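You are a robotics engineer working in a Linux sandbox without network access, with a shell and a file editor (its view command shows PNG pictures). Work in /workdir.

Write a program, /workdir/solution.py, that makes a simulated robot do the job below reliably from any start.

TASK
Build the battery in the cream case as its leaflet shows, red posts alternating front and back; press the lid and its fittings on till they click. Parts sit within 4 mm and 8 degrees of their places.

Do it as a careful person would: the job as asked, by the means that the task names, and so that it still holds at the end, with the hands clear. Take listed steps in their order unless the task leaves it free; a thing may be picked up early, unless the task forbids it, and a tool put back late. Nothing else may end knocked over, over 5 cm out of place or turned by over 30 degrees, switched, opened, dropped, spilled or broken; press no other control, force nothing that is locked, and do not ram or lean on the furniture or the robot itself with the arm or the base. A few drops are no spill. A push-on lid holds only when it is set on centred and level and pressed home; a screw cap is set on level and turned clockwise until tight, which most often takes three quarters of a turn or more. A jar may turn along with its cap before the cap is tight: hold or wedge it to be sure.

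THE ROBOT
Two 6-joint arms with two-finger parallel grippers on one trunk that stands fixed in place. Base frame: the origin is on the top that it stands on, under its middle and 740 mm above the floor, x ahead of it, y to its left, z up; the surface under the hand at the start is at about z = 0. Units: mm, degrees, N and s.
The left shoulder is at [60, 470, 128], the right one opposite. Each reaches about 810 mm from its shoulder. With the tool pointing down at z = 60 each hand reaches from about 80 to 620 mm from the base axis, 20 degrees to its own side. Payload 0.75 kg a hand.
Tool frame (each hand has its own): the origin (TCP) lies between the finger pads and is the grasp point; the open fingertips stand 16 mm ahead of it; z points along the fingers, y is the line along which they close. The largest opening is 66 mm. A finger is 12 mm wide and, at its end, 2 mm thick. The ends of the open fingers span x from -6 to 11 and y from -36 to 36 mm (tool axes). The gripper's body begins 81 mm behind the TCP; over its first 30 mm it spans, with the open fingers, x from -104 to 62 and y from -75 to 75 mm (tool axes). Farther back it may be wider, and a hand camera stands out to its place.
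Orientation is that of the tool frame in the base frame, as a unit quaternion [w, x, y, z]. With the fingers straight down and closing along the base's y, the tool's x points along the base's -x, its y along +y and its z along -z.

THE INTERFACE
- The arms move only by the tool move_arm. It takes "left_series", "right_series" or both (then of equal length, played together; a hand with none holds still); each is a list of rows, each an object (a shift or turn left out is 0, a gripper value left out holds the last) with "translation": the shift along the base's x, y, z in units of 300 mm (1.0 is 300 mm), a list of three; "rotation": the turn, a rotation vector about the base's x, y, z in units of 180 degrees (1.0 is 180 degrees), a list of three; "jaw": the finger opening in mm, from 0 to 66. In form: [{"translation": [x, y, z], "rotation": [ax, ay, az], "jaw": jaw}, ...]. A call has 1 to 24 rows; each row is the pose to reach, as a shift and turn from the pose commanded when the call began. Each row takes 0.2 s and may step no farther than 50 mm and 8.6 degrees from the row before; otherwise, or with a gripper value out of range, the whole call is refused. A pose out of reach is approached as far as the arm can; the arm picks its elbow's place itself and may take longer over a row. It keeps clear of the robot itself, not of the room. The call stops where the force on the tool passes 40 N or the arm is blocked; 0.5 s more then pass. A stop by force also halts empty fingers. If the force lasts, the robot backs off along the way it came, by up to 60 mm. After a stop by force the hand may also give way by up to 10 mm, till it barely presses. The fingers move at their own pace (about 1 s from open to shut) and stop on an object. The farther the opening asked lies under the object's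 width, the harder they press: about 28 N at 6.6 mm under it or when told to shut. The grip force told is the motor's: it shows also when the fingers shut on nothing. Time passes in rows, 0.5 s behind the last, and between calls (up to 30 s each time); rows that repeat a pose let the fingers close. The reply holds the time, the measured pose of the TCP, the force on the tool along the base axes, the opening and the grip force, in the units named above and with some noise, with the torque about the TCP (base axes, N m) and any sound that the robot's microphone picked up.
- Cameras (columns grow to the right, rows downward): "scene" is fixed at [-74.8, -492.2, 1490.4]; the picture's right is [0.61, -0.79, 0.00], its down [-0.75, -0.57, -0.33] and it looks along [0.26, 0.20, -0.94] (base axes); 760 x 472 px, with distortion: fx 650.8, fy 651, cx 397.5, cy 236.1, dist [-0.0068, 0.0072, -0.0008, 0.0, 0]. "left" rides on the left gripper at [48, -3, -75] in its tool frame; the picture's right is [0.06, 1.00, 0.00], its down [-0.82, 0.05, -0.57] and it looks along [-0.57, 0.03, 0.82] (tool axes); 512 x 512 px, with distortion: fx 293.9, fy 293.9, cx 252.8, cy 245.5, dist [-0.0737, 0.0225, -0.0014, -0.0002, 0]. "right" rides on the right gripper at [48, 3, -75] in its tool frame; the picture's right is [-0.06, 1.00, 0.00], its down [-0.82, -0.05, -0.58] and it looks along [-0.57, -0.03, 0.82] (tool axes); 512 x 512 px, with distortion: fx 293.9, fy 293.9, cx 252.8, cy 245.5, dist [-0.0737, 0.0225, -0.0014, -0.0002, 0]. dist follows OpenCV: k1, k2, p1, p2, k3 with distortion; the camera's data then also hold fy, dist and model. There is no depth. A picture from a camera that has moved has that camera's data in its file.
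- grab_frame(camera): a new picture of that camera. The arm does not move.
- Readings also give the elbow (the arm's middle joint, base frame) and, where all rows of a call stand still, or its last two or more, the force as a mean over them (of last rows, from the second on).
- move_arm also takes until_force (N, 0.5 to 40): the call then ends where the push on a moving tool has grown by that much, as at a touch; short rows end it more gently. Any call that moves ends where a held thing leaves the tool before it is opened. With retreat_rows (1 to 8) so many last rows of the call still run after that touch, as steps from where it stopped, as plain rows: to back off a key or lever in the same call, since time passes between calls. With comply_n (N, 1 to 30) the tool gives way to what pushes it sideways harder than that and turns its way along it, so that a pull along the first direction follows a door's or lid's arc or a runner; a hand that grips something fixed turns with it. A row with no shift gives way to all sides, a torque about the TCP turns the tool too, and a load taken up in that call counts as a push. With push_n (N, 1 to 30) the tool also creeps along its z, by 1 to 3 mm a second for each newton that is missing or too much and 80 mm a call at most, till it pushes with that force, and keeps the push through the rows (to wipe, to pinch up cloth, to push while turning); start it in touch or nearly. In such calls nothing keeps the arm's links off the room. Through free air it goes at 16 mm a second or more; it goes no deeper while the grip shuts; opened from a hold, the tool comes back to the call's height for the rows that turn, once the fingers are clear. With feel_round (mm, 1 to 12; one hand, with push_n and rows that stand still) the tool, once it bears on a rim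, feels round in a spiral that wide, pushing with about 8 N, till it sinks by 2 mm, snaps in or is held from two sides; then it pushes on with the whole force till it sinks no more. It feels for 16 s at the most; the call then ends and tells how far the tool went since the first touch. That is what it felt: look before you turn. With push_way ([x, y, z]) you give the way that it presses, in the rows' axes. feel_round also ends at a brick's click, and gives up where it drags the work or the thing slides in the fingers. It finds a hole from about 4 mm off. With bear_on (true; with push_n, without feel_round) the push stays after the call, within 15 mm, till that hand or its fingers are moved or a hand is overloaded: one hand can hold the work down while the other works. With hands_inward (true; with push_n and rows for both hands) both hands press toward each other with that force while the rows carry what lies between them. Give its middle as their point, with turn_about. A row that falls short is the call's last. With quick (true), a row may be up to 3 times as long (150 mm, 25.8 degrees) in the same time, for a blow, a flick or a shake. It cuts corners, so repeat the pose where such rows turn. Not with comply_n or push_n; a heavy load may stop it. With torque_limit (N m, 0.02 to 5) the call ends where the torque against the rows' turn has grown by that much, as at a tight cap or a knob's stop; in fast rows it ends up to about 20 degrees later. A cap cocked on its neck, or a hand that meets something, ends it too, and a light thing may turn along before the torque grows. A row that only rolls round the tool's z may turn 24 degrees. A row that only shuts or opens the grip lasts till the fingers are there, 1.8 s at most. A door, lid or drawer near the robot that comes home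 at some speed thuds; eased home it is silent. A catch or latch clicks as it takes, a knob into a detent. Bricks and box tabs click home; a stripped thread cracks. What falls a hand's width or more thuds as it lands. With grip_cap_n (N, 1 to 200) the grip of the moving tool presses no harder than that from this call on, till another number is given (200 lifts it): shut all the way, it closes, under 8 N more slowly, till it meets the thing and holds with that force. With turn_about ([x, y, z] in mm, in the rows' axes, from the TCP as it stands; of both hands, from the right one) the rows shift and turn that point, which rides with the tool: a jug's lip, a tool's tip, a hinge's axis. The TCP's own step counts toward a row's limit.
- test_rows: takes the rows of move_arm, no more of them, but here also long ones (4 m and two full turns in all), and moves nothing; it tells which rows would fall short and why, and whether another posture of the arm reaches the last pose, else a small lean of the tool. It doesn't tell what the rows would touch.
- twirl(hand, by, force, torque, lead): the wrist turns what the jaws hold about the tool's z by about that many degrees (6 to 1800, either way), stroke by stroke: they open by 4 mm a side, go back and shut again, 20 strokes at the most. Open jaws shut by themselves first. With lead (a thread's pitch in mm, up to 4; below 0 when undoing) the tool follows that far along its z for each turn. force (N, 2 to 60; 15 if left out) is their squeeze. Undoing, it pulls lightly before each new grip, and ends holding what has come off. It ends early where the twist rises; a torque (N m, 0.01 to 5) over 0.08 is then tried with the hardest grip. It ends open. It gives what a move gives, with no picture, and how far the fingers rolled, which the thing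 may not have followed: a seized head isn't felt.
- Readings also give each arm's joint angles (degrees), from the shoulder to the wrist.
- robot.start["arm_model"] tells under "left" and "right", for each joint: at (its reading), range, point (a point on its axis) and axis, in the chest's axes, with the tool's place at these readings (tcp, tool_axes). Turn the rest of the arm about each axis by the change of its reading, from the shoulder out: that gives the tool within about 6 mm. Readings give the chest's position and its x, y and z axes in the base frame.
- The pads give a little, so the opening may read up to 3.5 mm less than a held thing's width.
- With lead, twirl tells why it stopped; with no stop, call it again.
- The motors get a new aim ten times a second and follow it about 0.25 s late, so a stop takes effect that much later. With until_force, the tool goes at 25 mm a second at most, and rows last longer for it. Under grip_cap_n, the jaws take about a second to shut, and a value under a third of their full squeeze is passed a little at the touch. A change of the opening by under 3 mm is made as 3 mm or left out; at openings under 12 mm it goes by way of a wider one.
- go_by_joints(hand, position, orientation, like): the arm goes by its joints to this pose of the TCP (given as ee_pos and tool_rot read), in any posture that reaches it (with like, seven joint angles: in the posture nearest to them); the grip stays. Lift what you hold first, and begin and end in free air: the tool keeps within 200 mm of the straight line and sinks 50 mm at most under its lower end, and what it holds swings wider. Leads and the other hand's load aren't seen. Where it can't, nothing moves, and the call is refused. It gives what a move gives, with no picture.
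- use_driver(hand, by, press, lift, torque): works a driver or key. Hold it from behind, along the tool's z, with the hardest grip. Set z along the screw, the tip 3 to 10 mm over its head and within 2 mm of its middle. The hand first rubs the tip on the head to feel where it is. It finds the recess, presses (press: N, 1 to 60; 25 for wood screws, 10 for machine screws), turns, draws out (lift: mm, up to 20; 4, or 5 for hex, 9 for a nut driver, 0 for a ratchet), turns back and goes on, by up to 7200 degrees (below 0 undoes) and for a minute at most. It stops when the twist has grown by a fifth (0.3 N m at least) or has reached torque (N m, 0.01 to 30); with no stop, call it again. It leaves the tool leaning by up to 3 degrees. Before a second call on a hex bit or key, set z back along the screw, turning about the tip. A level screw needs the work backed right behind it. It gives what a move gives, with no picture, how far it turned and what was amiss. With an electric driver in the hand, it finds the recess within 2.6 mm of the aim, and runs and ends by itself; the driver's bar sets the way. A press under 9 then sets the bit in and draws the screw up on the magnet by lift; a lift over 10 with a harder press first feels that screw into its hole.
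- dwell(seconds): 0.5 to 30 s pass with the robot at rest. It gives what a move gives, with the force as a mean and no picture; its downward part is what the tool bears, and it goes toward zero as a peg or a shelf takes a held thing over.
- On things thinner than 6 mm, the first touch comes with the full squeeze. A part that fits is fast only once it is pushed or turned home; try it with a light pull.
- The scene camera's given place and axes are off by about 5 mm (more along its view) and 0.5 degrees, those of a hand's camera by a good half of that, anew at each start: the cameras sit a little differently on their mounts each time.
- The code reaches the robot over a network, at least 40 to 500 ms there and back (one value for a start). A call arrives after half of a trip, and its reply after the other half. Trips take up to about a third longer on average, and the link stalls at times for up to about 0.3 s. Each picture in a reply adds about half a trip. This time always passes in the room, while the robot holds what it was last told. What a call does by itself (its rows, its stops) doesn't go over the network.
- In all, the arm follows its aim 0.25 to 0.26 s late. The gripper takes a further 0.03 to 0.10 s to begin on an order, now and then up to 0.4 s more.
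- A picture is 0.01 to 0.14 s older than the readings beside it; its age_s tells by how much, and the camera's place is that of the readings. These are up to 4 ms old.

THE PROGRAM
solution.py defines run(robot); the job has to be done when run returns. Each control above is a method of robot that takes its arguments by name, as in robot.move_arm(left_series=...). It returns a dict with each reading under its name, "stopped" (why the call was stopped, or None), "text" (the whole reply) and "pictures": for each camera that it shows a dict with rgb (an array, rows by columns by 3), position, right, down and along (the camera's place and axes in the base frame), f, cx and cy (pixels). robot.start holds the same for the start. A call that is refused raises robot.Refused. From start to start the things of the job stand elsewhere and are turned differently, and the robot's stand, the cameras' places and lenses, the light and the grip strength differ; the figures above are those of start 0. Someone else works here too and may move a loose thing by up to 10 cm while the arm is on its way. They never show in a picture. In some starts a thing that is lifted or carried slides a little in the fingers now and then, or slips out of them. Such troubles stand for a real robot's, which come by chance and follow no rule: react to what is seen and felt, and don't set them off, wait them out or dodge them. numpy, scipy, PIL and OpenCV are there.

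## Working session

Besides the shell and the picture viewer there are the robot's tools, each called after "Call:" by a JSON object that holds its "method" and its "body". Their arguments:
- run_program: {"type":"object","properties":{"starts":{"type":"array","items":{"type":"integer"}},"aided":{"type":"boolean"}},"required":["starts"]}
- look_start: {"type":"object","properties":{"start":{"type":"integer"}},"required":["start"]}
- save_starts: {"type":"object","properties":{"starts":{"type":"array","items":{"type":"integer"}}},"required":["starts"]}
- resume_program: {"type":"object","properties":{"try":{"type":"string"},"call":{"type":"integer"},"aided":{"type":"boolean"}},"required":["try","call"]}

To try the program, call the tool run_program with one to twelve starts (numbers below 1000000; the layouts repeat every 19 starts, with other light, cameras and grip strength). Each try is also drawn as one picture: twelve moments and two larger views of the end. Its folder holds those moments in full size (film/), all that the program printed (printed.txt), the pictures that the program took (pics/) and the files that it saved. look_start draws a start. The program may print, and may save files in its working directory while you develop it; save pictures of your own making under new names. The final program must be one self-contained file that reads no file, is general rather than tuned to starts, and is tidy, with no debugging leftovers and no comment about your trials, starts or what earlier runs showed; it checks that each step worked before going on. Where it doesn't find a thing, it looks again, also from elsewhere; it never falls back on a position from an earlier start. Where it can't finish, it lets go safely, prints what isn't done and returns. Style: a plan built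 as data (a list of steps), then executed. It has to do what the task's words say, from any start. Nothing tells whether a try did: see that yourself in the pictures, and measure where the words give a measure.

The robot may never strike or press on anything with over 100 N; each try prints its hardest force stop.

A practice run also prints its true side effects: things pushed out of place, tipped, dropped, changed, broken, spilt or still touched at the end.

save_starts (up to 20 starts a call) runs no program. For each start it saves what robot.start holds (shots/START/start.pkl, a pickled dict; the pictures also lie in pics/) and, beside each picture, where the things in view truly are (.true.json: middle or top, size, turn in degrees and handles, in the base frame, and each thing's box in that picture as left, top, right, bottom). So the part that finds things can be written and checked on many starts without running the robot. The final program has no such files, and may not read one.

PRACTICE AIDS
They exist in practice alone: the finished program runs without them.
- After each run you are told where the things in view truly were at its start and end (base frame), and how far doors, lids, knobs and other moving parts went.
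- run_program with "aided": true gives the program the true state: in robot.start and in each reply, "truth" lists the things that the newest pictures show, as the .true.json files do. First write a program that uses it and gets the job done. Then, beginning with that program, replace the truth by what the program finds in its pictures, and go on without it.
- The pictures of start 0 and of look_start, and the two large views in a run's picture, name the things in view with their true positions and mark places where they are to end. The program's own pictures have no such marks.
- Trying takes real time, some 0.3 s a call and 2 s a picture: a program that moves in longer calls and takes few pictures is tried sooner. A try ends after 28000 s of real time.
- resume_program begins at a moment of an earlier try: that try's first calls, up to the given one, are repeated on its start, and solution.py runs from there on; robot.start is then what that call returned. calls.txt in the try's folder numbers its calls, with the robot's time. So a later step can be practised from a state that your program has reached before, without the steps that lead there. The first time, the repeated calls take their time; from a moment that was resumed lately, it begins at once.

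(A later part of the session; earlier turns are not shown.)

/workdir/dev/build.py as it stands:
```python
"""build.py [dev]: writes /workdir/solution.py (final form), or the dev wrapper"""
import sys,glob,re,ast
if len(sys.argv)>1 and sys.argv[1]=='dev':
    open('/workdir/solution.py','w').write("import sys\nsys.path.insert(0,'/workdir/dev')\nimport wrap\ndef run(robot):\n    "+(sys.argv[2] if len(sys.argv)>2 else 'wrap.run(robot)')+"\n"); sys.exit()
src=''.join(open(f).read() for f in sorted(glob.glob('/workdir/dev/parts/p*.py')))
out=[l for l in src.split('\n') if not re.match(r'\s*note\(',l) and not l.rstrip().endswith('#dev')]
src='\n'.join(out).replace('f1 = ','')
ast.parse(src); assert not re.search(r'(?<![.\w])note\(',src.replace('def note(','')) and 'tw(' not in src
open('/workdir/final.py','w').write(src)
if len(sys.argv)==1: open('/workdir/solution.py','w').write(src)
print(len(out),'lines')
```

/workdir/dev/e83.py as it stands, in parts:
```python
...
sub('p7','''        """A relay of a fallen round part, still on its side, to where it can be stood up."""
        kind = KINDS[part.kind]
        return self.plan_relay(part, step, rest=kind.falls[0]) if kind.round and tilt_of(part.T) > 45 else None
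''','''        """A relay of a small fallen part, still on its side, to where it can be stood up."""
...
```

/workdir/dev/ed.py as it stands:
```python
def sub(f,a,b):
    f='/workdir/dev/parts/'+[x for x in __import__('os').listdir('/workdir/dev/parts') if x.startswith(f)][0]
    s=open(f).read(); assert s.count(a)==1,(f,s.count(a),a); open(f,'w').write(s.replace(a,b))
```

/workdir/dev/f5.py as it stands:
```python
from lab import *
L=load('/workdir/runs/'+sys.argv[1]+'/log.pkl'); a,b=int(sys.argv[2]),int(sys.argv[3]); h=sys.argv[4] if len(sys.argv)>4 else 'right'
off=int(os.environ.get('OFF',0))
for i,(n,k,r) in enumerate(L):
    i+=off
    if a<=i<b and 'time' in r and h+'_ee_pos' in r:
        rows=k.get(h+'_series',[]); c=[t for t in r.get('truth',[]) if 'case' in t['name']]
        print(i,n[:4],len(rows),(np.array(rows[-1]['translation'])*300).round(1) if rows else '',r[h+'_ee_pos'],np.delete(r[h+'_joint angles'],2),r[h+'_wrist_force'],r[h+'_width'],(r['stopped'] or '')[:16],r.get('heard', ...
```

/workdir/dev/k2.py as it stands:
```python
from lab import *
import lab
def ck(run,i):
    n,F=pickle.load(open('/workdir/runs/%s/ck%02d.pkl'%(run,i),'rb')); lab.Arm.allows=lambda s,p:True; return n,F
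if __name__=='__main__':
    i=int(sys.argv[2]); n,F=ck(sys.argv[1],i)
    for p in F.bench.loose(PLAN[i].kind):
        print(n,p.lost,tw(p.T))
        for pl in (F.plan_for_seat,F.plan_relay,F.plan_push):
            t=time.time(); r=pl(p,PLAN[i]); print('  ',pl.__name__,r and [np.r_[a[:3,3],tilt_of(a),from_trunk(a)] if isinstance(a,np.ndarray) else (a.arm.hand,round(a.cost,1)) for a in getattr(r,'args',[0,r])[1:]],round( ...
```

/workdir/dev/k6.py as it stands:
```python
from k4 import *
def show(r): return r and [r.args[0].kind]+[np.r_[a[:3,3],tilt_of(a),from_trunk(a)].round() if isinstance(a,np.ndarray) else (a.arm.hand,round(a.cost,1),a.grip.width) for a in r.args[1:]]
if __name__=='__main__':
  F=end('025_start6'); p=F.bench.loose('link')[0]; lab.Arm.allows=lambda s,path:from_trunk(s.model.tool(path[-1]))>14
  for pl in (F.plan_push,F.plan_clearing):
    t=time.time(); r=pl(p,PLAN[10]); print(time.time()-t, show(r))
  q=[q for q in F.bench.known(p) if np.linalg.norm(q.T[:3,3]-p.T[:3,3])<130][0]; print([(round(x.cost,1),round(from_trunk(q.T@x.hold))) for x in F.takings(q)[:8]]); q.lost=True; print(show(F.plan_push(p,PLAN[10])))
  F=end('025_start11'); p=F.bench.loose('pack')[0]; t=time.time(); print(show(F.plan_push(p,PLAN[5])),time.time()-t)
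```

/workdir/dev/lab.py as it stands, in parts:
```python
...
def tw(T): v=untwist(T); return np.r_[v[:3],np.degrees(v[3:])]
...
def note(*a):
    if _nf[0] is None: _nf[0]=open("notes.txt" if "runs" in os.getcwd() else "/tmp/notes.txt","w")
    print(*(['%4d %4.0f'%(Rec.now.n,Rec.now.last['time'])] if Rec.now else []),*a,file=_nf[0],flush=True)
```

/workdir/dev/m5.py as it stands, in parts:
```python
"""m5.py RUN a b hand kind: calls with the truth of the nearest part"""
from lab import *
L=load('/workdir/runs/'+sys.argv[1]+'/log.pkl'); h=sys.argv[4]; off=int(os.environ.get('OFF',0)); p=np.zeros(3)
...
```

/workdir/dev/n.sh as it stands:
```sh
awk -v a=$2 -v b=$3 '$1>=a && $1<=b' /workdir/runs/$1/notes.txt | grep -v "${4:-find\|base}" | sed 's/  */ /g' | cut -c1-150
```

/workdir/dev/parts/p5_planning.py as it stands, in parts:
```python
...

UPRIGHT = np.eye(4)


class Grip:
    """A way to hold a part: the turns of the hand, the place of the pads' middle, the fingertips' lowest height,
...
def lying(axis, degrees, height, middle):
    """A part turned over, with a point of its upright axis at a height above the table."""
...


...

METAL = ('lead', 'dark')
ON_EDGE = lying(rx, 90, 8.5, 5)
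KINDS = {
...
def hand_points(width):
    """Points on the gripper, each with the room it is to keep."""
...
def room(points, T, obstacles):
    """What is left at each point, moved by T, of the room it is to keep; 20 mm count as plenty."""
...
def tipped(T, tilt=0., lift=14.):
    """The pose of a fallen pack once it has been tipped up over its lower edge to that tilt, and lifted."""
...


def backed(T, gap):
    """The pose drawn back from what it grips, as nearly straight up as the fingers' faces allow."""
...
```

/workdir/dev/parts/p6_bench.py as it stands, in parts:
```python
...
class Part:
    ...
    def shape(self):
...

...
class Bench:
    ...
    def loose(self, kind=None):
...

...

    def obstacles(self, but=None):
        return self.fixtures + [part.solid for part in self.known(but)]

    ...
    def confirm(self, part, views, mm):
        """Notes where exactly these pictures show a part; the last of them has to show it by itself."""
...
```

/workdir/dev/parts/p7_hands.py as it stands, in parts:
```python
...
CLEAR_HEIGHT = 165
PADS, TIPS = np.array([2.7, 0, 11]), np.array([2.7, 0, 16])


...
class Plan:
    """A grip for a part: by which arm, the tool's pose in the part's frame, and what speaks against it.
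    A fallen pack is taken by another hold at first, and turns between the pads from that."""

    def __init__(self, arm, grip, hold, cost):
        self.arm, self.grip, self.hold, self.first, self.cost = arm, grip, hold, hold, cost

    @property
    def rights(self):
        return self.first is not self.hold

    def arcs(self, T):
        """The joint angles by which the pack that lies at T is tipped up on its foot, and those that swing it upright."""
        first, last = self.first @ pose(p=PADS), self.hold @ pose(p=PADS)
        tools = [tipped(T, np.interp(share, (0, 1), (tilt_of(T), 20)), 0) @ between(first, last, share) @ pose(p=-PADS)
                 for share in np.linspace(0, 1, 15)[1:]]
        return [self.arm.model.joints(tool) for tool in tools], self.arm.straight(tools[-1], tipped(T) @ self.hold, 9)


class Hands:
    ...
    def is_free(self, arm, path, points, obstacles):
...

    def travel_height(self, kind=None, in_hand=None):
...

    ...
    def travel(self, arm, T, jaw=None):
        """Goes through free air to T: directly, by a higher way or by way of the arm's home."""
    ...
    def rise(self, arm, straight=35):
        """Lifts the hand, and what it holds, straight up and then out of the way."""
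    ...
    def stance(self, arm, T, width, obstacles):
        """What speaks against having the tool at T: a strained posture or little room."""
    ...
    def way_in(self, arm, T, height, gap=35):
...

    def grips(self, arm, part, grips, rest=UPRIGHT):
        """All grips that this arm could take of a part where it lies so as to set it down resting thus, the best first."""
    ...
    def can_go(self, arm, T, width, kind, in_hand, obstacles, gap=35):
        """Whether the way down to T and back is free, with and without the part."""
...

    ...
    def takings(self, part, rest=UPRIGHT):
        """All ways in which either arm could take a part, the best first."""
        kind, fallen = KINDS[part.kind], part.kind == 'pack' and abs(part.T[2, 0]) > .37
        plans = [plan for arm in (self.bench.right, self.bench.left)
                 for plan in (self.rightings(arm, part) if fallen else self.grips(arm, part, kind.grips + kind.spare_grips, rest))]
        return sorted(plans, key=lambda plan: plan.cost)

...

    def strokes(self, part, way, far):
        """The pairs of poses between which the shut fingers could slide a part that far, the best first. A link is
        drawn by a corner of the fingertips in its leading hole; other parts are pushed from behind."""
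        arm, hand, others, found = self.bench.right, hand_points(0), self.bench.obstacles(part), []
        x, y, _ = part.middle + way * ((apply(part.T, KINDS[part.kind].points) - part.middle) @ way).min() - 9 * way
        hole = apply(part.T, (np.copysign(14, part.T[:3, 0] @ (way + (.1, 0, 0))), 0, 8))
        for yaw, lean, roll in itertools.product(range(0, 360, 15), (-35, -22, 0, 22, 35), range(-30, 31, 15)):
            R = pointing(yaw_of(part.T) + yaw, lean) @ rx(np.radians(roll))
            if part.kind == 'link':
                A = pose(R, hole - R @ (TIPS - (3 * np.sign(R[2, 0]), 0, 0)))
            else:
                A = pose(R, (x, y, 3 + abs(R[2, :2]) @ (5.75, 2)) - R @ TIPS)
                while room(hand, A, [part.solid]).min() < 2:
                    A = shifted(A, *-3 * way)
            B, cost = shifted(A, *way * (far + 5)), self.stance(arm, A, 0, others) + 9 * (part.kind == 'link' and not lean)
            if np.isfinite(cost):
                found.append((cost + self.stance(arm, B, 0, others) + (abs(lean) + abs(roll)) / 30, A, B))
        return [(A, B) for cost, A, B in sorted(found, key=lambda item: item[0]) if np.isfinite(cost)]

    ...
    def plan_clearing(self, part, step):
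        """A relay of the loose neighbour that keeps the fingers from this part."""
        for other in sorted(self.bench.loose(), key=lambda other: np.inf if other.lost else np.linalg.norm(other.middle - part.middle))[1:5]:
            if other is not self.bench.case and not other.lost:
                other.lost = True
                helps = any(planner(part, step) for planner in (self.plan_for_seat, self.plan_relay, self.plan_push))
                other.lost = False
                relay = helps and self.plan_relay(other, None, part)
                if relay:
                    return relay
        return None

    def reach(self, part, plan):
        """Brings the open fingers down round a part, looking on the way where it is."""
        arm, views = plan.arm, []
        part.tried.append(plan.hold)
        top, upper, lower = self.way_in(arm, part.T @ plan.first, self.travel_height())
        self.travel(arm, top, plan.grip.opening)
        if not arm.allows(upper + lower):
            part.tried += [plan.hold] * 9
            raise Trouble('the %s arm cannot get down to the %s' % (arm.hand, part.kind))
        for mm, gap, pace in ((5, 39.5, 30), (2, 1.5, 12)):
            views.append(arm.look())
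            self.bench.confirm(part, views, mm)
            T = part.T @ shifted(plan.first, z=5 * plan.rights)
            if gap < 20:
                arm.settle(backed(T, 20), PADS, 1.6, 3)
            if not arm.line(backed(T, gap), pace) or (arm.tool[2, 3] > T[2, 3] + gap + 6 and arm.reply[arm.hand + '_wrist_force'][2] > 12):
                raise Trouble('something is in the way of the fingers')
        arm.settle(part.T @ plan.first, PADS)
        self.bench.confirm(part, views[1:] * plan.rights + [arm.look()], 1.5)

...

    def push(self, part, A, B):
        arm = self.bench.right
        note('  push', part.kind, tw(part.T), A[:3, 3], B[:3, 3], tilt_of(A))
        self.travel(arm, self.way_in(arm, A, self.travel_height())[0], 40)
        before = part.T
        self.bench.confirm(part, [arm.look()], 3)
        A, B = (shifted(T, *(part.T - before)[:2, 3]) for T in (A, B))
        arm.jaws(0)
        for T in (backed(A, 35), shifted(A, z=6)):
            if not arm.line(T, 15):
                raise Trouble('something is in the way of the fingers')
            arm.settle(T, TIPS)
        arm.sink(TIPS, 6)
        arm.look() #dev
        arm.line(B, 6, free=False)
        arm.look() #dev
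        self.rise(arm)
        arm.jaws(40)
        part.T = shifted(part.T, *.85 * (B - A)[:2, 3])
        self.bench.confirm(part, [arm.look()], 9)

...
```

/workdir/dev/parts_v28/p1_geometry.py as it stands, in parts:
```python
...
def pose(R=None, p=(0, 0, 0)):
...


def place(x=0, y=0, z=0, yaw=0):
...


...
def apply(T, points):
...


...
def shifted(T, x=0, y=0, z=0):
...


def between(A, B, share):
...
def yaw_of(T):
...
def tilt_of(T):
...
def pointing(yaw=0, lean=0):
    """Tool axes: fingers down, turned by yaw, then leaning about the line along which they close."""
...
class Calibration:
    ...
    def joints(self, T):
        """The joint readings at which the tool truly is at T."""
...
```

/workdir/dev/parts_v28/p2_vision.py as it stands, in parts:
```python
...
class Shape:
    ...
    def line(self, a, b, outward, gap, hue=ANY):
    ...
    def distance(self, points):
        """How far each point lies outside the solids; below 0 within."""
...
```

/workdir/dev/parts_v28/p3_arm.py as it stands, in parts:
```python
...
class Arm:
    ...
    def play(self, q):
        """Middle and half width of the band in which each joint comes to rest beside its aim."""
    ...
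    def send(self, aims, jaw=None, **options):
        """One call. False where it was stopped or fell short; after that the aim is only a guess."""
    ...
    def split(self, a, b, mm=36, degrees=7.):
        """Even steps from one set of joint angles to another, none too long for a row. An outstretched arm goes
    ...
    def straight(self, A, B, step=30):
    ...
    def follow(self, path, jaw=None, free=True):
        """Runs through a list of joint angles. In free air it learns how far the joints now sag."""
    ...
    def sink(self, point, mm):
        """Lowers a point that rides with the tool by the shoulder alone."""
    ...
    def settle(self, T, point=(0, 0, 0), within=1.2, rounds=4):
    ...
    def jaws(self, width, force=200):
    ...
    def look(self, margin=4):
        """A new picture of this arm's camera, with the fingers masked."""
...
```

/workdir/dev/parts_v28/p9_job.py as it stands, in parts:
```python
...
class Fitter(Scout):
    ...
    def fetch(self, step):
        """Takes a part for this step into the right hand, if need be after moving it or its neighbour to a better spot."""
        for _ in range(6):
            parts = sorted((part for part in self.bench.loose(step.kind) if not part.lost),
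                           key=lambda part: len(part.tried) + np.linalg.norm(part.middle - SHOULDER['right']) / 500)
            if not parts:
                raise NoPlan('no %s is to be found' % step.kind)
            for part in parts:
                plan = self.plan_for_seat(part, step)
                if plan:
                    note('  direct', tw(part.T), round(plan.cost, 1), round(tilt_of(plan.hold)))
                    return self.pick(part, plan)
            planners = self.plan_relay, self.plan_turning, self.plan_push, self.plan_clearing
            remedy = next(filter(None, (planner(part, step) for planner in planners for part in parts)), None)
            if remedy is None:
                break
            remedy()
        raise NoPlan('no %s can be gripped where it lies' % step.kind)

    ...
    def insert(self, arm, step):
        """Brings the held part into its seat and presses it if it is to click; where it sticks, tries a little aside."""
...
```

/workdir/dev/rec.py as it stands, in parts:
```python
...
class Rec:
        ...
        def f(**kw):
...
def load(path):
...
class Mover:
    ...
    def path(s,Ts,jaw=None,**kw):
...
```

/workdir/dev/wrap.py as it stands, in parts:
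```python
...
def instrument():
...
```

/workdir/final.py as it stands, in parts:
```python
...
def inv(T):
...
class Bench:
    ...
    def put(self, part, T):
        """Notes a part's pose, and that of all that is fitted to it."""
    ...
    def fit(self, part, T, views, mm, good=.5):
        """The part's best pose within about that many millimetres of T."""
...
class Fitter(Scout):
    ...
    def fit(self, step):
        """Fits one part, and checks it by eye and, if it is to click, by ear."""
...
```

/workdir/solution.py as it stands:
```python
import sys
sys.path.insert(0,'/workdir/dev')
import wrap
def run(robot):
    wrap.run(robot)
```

View /tmp/a.png

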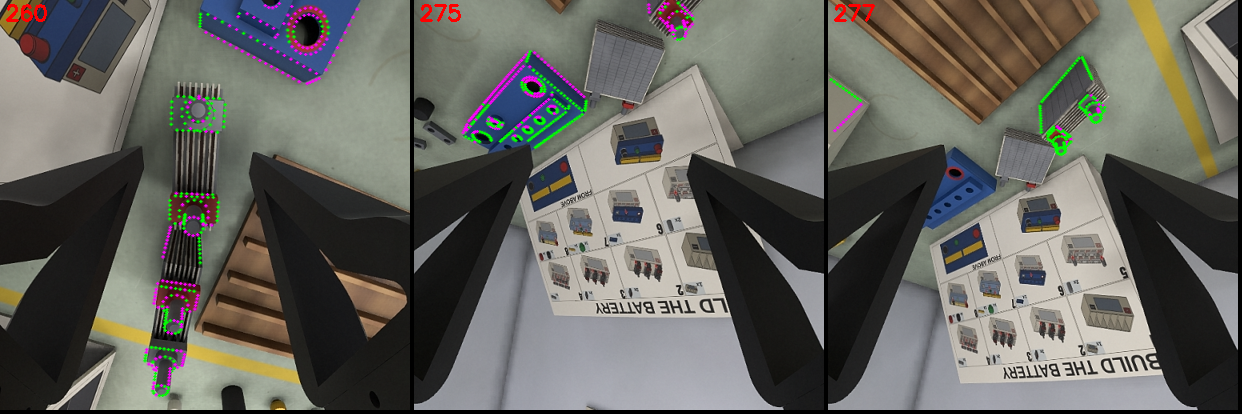

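```bash
cd /workdir/dev; cat > e87.py <<'EOF'
from ed import sub
sub('p5',"    return pose(R, apply(T, edge) - R @ edge + (0, 0, lift))","    return pose(R, apply(T, edge) - R @ edge + (0, 0, lift - 36 * abs(T[2, 1])))")
sub('p7',"(tilt_of(T), 20)), 0) @ between","(tilt_of(T), 20)), -2 * share) @ between")
EOF
python3 e87.py; cat > mc.py <<'EOF'
"""mc.py seed n: which remedy is found for random fallen packs"""
from k2 import *
from k6 import show
import glob,collections
runs=[r.split('/')[-1] for r in sorted(glob.glob('/workdir/runs/027_*')+glob.glob('/workdir/runs/030_*')+glob.glob('/workdir/runs/028_*')) if os.path.exists(r+'/ck05.pkl')]
def case(seed):
    rng=np.random.default_rng(seed); run=runs[rng.integers(len(runs))]; n,F=ck(run,0); B=F.bench; P=B.loose('pack'); p=P[rng.integers(6)]
    for q in P:
        if q is not p: B.parts.remove(q)
    O=p.T if rng.random()<.7 else place(160,-10,0,rng.uniform(0,360)); body=np.c_[KINDS['pack'].points,np.zeros(len(KINDS['pack'].points))]
    for i in range(100):
        s=rng.choice([-1,1]); T=place(*O[:2,3]+rng.normal(0,18,2),0,yaw_of(O)+rng.normal(0,25))@place(s*64)@lying(ry,s*90,11.5,52)
        obs=B.obstacles(p)
        if room(body,shifted(T,z=3),obs[:2]+obs[3:]).min()>0 and room(body,T,obs[2:3]).min()>-25: break
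    p.T=T; return run,F,p
if __name__=='__main__':
  C=collections.Counter()
  for seed in (range(int(sys.argv[1]),int(sys.argv[2])) if len(sys.argv)==3 else map(int,sys.argv[2:])):
    run,F,p=case(seed); t=time.time()
    for name in os.environ.get('PL','plan_relay plan_push plan_clearing').split():
        r=getattr(F,name)(p,PLAN[5])
        if r: break
    else: name='NONE'
    C[name]+=1
    if name!='plan_relay': print(seed,run,p.T[:2,3].round(),apply(p.T,(0,0,85))[:2].round(),name,round(time.time()-t),flush=True)
  print(C)
EOF
(timeout 560 python3 mc.py 0 30 > /tmp/m0 &  timeout 560 python3 mc.py 30 60 > /tmp/m1; wait); cat /tmp/m0 /tmp/m1
```

```text
0 030_start30 [456.  34.] [513.  98.] plan_clearing 9
3 030_start30 [173. -60.] [ 88. -57.] plan_push 6
5 030_start22 [169.  -6.] [84.  6.] plan_push 10
6 028_start10 [523. 169.] [545.  87.] NONE 1
7 030_start49 [154. -40.] [ 170. -123.] plan_clearing 23
8 030_start25 [148.  11.] [73. 50.] NONE 18
10 030_start27 [340.  41.] [355. -43.] plan_push 4
11 027_start15 [108. -63.] [  31. -101.] NONE 40
12 030_start19 [182. -41.] [ 130. -109.] plan_push 8
15 030_start49 [156.   3.] [98. 66.] plan_push 10
17 030_start25 [448.  39.] [366.  19.] plan_clearing 16
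20 030_start34 [450. -48.] [390.  13.] plan_push 5
21 027_start5 [ 79. -14.] [154.  25.] plan_push 16
22 030_start27 [490. 185.] [526. 108.] NONE 34
25 028_start11 [144. -57.] [ 68. -96.] plan_push 7
26 030_start34 [586. 100.] [602.  17.] NONE 1
29 030_start49 [180. -51.] [ 95. -48.] plan_push 7
Counter({'plan_relay': 13, 'plan_push': 9, 'NONE': 5, 'plan_clearing': 3})
33 030_start34 [548.  68.] [486. 127.] NONE 1
35 027_start15 [524.  95.] [477. 166.] NONE 42
39 030_start53 [356. -13.] [369. -97.] plan_push 5
41 030_start21 [128.   1.] [ 71. -62.] NONE 5
42 027_start13 [393. -58.] [438.  14.] NONE 4
43 028_start11 [476.  34.] [472. 119.] plan_push 10
44 030_start22 [197. -11.] [112.  -8.] plan_push 8
45 030_start49 [470.  33.] [437. 111.] plan_push 7
48 027_start15 [566.  66.] [635.  17.] NONE 1
49 027_start11 [92.  8.] [115. -74.] plan_push 5
53 030_start25 [233. -19.] [288.  46.] plan_push 9
55 030_start53 [132.   2.] [95. 78.] NONE 45
58 028_start11 [143.  -2.] [120.  79.] plan_push 19
59 030_start27 [132.  20.] [ 76. -44.] NONE 15
Counter({'plan_relay': 16, 'NONE': 7, 'plan_push': 7})
```

```bash
cd /workdir/dev; grep STEP ../runs/030_start25/notes.txt | tail -1; cat >> wrap.py <<'EOF'
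def probe(robot,run,i,fn):
    rb=Rec(robot); S=instrument(); n,F=pickle.load(open('/workdir/runs/%s/ck%02d.pkl'%(run,i),'rb')); rb.n=n; S['F']=F
    F.bench.left.robot=F.bench.right.robot=rb
    try: fn(F)
    except Exception: note(traceback.format_exc()); print(traceback.format_exc()[-600:])
    note('END'); robot.grab_frame(camera='scene')
EOF
cat > pr1.py <<'EOF'
from lab import *
def fn(F,dry=False):
    p=F.bench.loose('pack')[0]; arm=F.bench.left; others=F.bench.obstacles(p)
    for push,lean,way,w in ((8,25,(-.3,1,0),0),(16,25,(-.3,1,0),0),(16,10,(-.3,1,0),30),(24,0,(0,1,0),30)):
        c=apply(p.T,(0,0,40))+(0,0,11.5); way=np.array(way)/np.linalg.norm(way)
        opts=[pose(R,c-R@TIPS+(0,0,8)) for R in (pointing(y,l) for y in range(0,360,15) for l in (lean,-lean))]
        A=min(opts,key=lambda T:F.stance(arm,T,w,others)); print(tw(A),F.stance(arm,A,w,others))
        if dry or not np.isfinite(F.stance(arm,A,w,others)): continue
        F.travel(arm,F.way_in(arm,A,F.travel_height())[0],w)
        for T in (backed(A,35),A): arm.line(T,15); arm.settle(T,TIPS)
        arm.sink(TIPS,8)
        q0=arm.q; path=arm.straight(arm.tool,shifted(arm.tool,*way*35),3)
        arm.send([arm.aim]*6+[arm.aim+q-q0 for q in path],push_n=push,push_way=[0,0,-1]); note('pushed',push,arm.reply['left_wrist_force'],arm.reply['text'][:200])
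        arm.aim=arm.q-arm.play(arm.q)[0]; arm.adrift=True
        F.rise(arm); arm.jaws(50); b=p.T
        v=arm.look(); f=max((F.bench.fit(p,shifted(b,*way*d),[v],8) for d in (0,15,30)),key=lambda f:f.score); F.bench.put(p,f.T); note('moved',f.score,tw(inv(b)@p.T))
if __name__=='__main__':
    from k2 import ck
    fn(ck('030_start25',5)[1],True)
EOF
python3 pr1.py; python3 build.py dev "import pr1; wrap.probe(robot,'030_start25',5,pr1.fn)"
```

```text
 397  558 STEP 5 pack in cell 6 cpu 83
[489.43  51.78  46.19 142.52 -82.28  31.6 ] 0.4569602643835763
[489.43  51.78  46.19 142.52 -82.28  31.6 ] 0.4569602643835763
[493.92  43.8   49.05   0.   170.     0.  ] inf
[496.74  43.8   48.83   0.   180.     0.  ] inf
```

Call:
{"method": "resume_program", "body": {"try": "030_start25", "call": 397, "aided": true}}

```text
start 25: the program ran to its end; ended at 591 s after 21 calls; force stops 0; side effects: none; picture: runs/031_start25/film.png
truly, at the start (base frame, mm): empty battery case middle [262.0, -135.0, 46.0], turned -92.0 degrees; plate pack middle [459.0, 145.0, 52.0], turned 10.0 degrees; plate pack middle [167.0, 89.0, 52.0], turned -35.0 degrees; plate pack middle [140.0, -181.0, 52.0], turned -164.0 degrees; plate pack middle [161.0, 242.0, 52.0], turned 59.0 degrees; plate pack middle [480.0, 51.0, 52.0], turned -162.0 degrees; plate pack middle [241.0, 13.0, 52.0], turned 97.0 degrees; cell link middle [385.0, -261.0, 5.0], turned 160.0 degrees; cell link middle [352.0, -324.0, 5.0], turned 16.0 degrees; cell link middle [58.0, -191.0, 5.0], turned -30.0 degrees; cell link middle [170.0, 7.0, 5.0], turned -100.0 degrees; cell link middle [206.0, -532.0, 5.0], turned -11.0 degrees; terminal pillar middle [228.0, -285.0, 20.0], turned 47.0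 degrees; terminal pillar middle [185.0, -471.0, 20.0], turned -9.0 degrees; blue battery lid middle [460.0, -119.0, 20.0], turned -93.0 degrees; yellow vent strip middle [142.0, -60.0, 10.0], turned -21.0 degrees
truly, at the end (base frame, mm): empty battery case middle [262.0, -134.0, 46.0], turned -92.0 degrees; plate pack middle [261.0, -148.0, 57.0], turned 88.0 degrees; plate pack middle [262.0, -176.0, 57.0], turned -92.0 degrees; plate pack middle [264.0, -63.0, 57.0], turned -92.0 degrees; plate pack middle [264.0, -93.0, 57.0], turned 88.0 degrees; plate pack middle [505.0, 33.0, 12.0], turned 122.0 degrees; plate pack middle [262.0, -121.0, 57.0], turned -92.0 degrees; cell link middle [385.0, -261.0, 5.0], turned 160.0 degrees; cell link middle [352.0, -324.0, 5.0], turned 16.0 degrees; cell link middle [58.0, -191.0, 5.0], turned -30.0 degrees; cell link middle [170.0, 7.0, 5.0], turned -100.0 degrees; cell link middle [206.0, -532.0, 5.0], turned -11.0 degrees; terminal pillar middle [228.0, -285.0, 20.0], turned 47.0 degrees; terminal pillar middle [185.0, -471.0, 20.0], turned -9.0 degrees; blue battery lid middle [460.0, -119.0, 20.0], turned -93.0 degrees; yellow vent strip middle [142.0, -60.0, 10.0], turned -21.0 degrees
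[489.43  51.78  46.19 142.52 -82.28  31.6 ] 0.4569602643835763
Traceback (most recent call last):
  File "/workdir/dev/wrap.py", line 69, in probe
    try: fn(F)
         ~~^^^
  File "/workdir/dev/pr1.py", line 15, in fn
    F.rise(arm); arm.jaws(50); b=p.T
    ~~~~~~^^^^^
  File "/workdir/dev/parts/p7_hands.py", line 112, in rise
    raise Trouble('the %s hand is stuck' % arm.hand)
lab.Trouble: the left hand is stuck
```

```bash
cd /workdir/dev; ./n.sh 031_start25 0 999 xx | grep 'pushed\|moved'; python3 m5.py 031_start25 0 50 left pack 2>&1| cut -c1-150 | awk '$2>12'
```

```text
 412 584 pushed 8 [8.0, -9.3, 9.9] time: 583.9
2 21 [472.  90. 191.] [-10.   7.  -2.] 0.0 24.6   [{'centre': [508.0, 27.0, 12.0], 'yaw': 123.0, 'tilt': 90}]
15 18 [487.  71.  40.] [ 8. -9. 10.] 0.0 25.2   [{'centre': [506.0, 30.0, 12.0], 'yaw': 121.0, 'tilt': 90}]
    n,k,r=L[i-off]; rows=k.get(h+'_series',[]); p=np.array(r.get(h+'_ee_pos',p))
IndexError: list index out of range
```

```bash
cd /workdir/dev; python3 f5.py 031_start25 10 21 left | cut -c1-220; python3 - <<'EOF'
import sys; sys.path.insert(0,'.')
from lab import *
L=load('/workdir/runs/031_start25/log.pkl')
for i in (15,16,17): print([l for l in L[i][2]['text'].split('\n') if not l.startswith(('left_','right_','chest','time','truth'))])
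EOF
```

```text
10 move 1 [-1.8 -0.1 -3.1] [497.7, 51.1, 49.4] [ 40.1  40.9  65.6  14.   51.7 154.1] [-1.1, 1.1, 3.2] 0.0   
11 move 1 [ 2.1  0.  -1.9] [497.9, 52.1, 45.2] [ 40.1  41.3  65.6  14.1  51.7 153.8] [-3.6, 3.0, 2.5] 0.0   
12 move 2 [ 0.5 -1.  15. ] [497.4, 53.2, 44.6] [ 40.   41.3  65.6  14.   51.9 154.1] [9.2, -6.0, -2.1] 0.0   
13 move 1 [ 0.2 -2.4  2.5] [498.9, 52.4, 45.0] [ 40.   41.3  65.7  13.9  51.4 154.2] [5.2, -5.8, -3.5] 0.0   
14 move 3 [ -2.1   2.7 -23.1] [498.0, 52.6, 40.8] [ 40.1  41.8  65.6  14.   51.4 154.2] [-8.4, 8.9, 3.6] 0.0   
15 move 18 [-9.6 33.3 -0.2] [487.1, 70.6, 40.3] [ 39.1  36.8  75.4  16.6  45.5 149.7] [8.0, -9.3, 9.9] 0.0   
16 move 7 [ -4.1   2.8 150.9] [484.9, 88.7, 158.4] [ 37.7  30.   63.1  13.2  67.  154.4] [0.7, -0.7, -4.9] 0.0   
17 move 2 [-0.3 17.6 -7.5] [484.0, 107.1, 150.8] [ 36.4  29.9  63.9  12.5  70.  154.6] [1.6, -1.8, -4.4] 0.0   
18 move 3 [-1.6 19.1  6.7] [483.3, 124.4, 160.8] [ 35.   29.5  62.1  12.   75.2 154.8] [2.2, -2.0, -3.4] 0.0   
19 move 2 [ 0.1 16.8 -7. ] [482.7, 141.6, 155.3] [ 33.7  29.6  62.6  11.3  78.  154.8] [-0.4, 0.9, -4.7] 0.0   
20 move 2 [-0.9 16.8 -0. ] [479.9, 157.5, 152.4] [ 32.7  29.6  62.7  10.5  81.3 155.1] [1.1, -1.3, -4.4] 0.0   
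["left joints allow a turn about the tool's z of: [320.0, -20.0]"]
["left joints allow a turn about the tool's z of: [330.0, -20.0]"]
["left joints allow a turn about the tool's z of: [330.0, -20.0]"]
```

```bash
cd /workdir/dev; grep -n "def between" -A6 parts/p1*; grep -n "def pointing" -A4 parts/p1*; cat > e88.py <<'EOF'
from ed import sub
sub('p5','''METAL = ('lead', 'dark')
''','''def towing_grip(sides, yaws, leans, width, extra):
    """A grip from the side round a pack's posts, or round one of them."""
    grip = Grip((), (), 0, width, extra)
    for side, yaw, lean, way in itertools.product(sides, yaws, leans, (-1, 1)):
        R, z = pointing(yaw, way * lean), 97 if side else np.interp(lean, (75, 120), (87, 99))
        grip.holds.append((pose(R, (0, side * POST_Y, z) - R @ PADS), abs(side) + abs(R[1, 2]) + ((lean - 80) / 30) ** 2))
    return grip


TOWING = [towing_grip((0,), (0, 180), range(45, 121, 15), 58, 8), towing_grip((-1, 1), range(0, 360, 20), (55, 75, 92), 8, 16)]
METAL = ('lead', 'dark')
''')
sub('p5',"UPRIGHT = np.eye(4)\n","UPRIGHT = np.eye(4)\nPADS, TIPS = np.array([2.7, 0, 11]), np.array([2.7, 0, 16])\n")
sub('p7',"PADS, TIPS = np.array([2.7, 0, 11]), np.array([2.7, 0, 16])\n","")
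sub('p6_','''    @property
    def middle(self):''','''    @property
    def on_face(self):
        return self.kind == 'pack' and abs(self.T[2, 0]) > .37

    @property
    def middle(self):''')
sub('p6_','''    def obstacles(self, but=None):''','''    def is_bare(self, points):
        """Whether there is only mat, or a known part, under all of these points."""
        return (np.linalg.norm(points[:, None, :2] - self.spots[:, :2], axis=2) < self.spots[:, 2]).any(1).all()

    def obstacles(self, but=None):''')
sub('p7','''        kind, fallen = KINDS[part.kind], part.kind == 'pack' and abs(part.T[2, 0]) > .37
''','''        kind = KINDS[part.kind]
''')
sub('p7',"if fallen else self.grips","if part.on_face else self.grips")
sub('p7','''    def strokes(self, part, way, far):''','''    def slides(self, part):
        """The rows of poses by which a fallen pack could slide freely to a bare place, the shortest first."""
        origin, others, body = part.T, self.bench.obstacles(part)[1:], np.c_[KINDS['pack'].points, np.full(len(KINDS['pack'].points), 4)]
        flat = place(yaw=yaw_of(tipped(origin))) @ lying(ry, -90 * np.sign(origin[2, 0]), 11.5, 52)
        middle, least = part.middle, room(body, origin, others).clip(None, 0) - 1
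        moves = itertools.product((0, 35, 65, 100, 140), range(0, 360, 30), (0, -35, 35, -70, 70))
        for far, way, turn in sorted((move for move in moves if move[0] or not move[1]), key=lambda move: move[0] + abs(move[2]))[1:]:
            goal = place(*(middle + rz(np.radians(way)) @ (far, 0, 0))[:2], 0, turn) @ flat
            poses = [between(origin, goal, share) for share in np.linspace(0, 1, (far + abs(turn)) // 10 + 1)[1:]]
            swept = np.vstack([apply(T, body[:, :3]) for T in (poses[::-3] if middle[2] < 16 else poses[-1:])])
            swept = swept[part.shape.distance(apply(inv(origin), swept)) > 12]
            if all((room(body, T, others) > least).all() for T in poses[::-1]) and self.bench.is_bare(swept):
                yield poses

    def plan_tow(self, part, step):
        """A grip at its posts by which a fallen pack is slid to where it can be stood up."""
        origin, others, options = part.T, self.bench.obstacles(part), []
        plans = [plan for arm in (self.bench.right, self.bench.left) for plan in self.grips(arm, part, TOWING * bool(part.on_face), origin)[:10]
                 if self.can_go(arm, origin @ plan.hold, plan.grip.opening, None, None, others)]
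        for poses in self.slides(part) if plans else ():
            part.T = poses[-1]
            after, part.T = self.takings(part), origin
            costs = [plan.cost + self.stance(plan.arm, poses[-1] @ plan.hold, plan.grip.opening, others) for plan in plans if after]
            for cost, plan in sorted(zip(costs, plans), key=lambda item: item[0])[:3]:
                path, width = [plan.arm.model.joints(T @ plan.hold) for T in poses], plan.grip.opening
                if (np.isfinite(cost) and self.is_free(plan.arm, path, hand_points(width), others)
                        and self.can_go(plan.arm, poses[-1] @ plan.hold, width, None, None, others)):
                    options.append((cost + after[0].cost + len(poses) / 4, plan, poses))
                    break
            if len(options) == 6:
                break
        return functools.partial(self.tow, part, *min(options, key=lambda item: item[0])[1:]) if options else None

    def strokes(self, part, way, far):''')
sub('p7','''    def push(self, part, A, B):''','''    def tow(self, part, plan, poses):
        arm = plan.arm
        note('  tow', tw(part.T), arm.hand, plan.grip.width, round(tilt_of(plan.hold)), round(tilt_of(part.T @ plan.hold)), tw(poses[-1]))
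        self.reach(part, plan)
        arm.jaws(0)
        arm.follow([arm.model.joints(shifted(T @ plan.hold, z=1)) for T in poses], free=False)
        arm.look() #dev
        part.T = arm.tool @ inv(plan.hold)
        arm.jaws(plan.grip.opening)
        self.rise(arm)
        self.bench.confirm(part, [arm.look()], 9)

    def push(self, part, A, B):''')
sub('p7',"(self.plan_for_seat, self.plan_relay, self.plan_push))","(self.plan_for_seat, self.plan_relay, self.plan_tow, self.plan_push))")
sub('p7',"T = part.T @ shifted(plan.first, z=5 * plan.rights)","T = part.T @ shifted(plan.first, z=5 * part.on_face)")
sub('p7',"views[1:] * plan.rights +","views[1:] * bool(part.on_face) +")
sub('p9',"self.plan_turning, self.plan_push,","self.plan_turning, self.plan_tow, self.plan_push,")
EOF
python3 e88.py; sed -i "s/'plan_relay plan_push plan_clearing'/'plan_relay plan_tow plan_push plan_clearing'/; s/name,round(time.time()-t),flush/name,round(time.time()-t),(r.args[1].arm.hand,r.args[1].grip.width,round(float(r.args[1].cost),1),len(r.args[2])) if name=='plan_tow' else '',flush/" mc.py; (timeout 560 python3 mc.py x 0 3 5 6 7 8 10 11 12 15 17 20 21 22 25 26 > /tmp/m0 2>&1 &  timeout 560 python3 mc.py x 29 33 35 39 41 42 43 44 45 48 49 53 55 58 59 > /tmp/m1 2>&1; wait); cat /tmp/m0 /tmp/m1
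```

```text
64:def between(A, B, share):
65-    turn = Rotation.from_matrix(B[:3, :3] @ A[:3, :3].T).as_rotvec()
66-    return pose(Rotation.from_rotvec(turn * share).as_matrix() @ A[:3, :3],
67-                A[:3, 3] + share * (B[:3, 3] - A[:3, 3]))
68-
69-
70-def apart(A, B):
94:def pointing(yaw=0, lean=0):
95-    """Tool axes: fingers down, turned by yaw, then leaning about the line along which they close."""
96-    return rz(np.radians(yaw)) @ ry(-np.radians(lean)) @ np.diag([-1., 1, -1])
97-
98-
0 030_start30 [456.  34.] [513.  98.] plan_tow 5 ('left', 8, 1.7, 6)
3 030_start30 [173. -60.] [ 88. -57.] plan_tow 11 ('right', 8, 3.5, 3)
5 030_start22 [169.  -6.] [84.  6.] plan_push 15 
6 028_start10 [523. 169.] [545.  87.] NONE 3 
7 030_start49 [154. -40.] [ 170. -123.] plan_tow 5 ('right', 8, 1.3, 3)
8 030_start25 [148.  11.] [73. 50.] NONE 24 
10 030_start27 [340.  41.] [355. -43.] plan_push 6 
11 027_start15 [108. -63.] [  31. -101.] plan_tow 10 ('right', 8, 1.6, 6)
12 030_start19 [182. -41.] [ 130. -109.] plan_tow 13 ('right', 8, 1.6, 3)
15 030_start49 [156.   3.] [98. 66.] plan_tow 20 ('left', 8, 1.5, 7)
17 030_start25 [448.  39.] [366.  19.] plan_clearing 30 
20 030_start34 [450. -48.] [390.  13.] plan_push 12 
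21 027_start5 [ 79. -14.] [154.  25.] plan_tow 6 ('left', 58, 0.2, 3)
22 030_start27 [490. 185.] [526. 108.] plan_tow 7 ('left', 58, 1.9, 7)
25 028_start11 [144. -57.] [ 68. -96.] plan_tow 12 ('right', 8, 1.5, 3)
26 030_start34 [586. 100.] [602.  17.] NONE 2 
Counter({'plan_tow': 9, 'plan_push': 3, 'NONE': 3, 'plan_clearing': 1})
29 030_start49 [180. -51.] [ 95. -48.] plan_tow 7 ('right', 8, 2.9, 3)
33 030_start34 [548.  68.] [486. 127.] NONE 18 
35 027_start15 [524.  95.] [477. 166.] NONE 63 
39 030_start53 [356. -13.] [369. -97.] plan_tow 5 ('right', 8, 1.2, 7)
41 030_start21 [128.   1.] [ 71. -62.] NONE 9 
42 027_start13 [393. -58.] [438.  14.] plan_clearing 23 
43 028_start11 [476.  34.] [472. 119.] plan_tow 2 ('left', 58, 0.1, 6)
44 030_start22 [197. -11.] [112.  -8.] plan_tow 35 ('right', 8, 3.1, 6)
45 030_start49 [470.  33.] [437. 111.] plan_tow 2 ('left', 58, 0.1, 3)
48 027_start15 [566.  66.] [635.  17.] NONE 2 
49 027_start11 [92.  8.] [115. -74.] plan_tow 9 ('right', 58, 0.6, 7)
53 030_start25 [233. -19.] [288.  46.] plan_push 17 
55 030_start53 [132.   2.] [95. 78.] plan_tow 10 ('left', 8, 1.2, 3)
58 028_start11 [143.  -2.] [120.  79.] plan_tow 12 ('left', 58, 0.4, 6)
59 030_start27 [132.  20.] [ 76. -44.] plan_tow 27 ('right', 8, 5.1, 10)
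Counter({'plan_tow': 9, 'NONE': 4, 'plan_clearing': 1, 'plan_push': 1})
```

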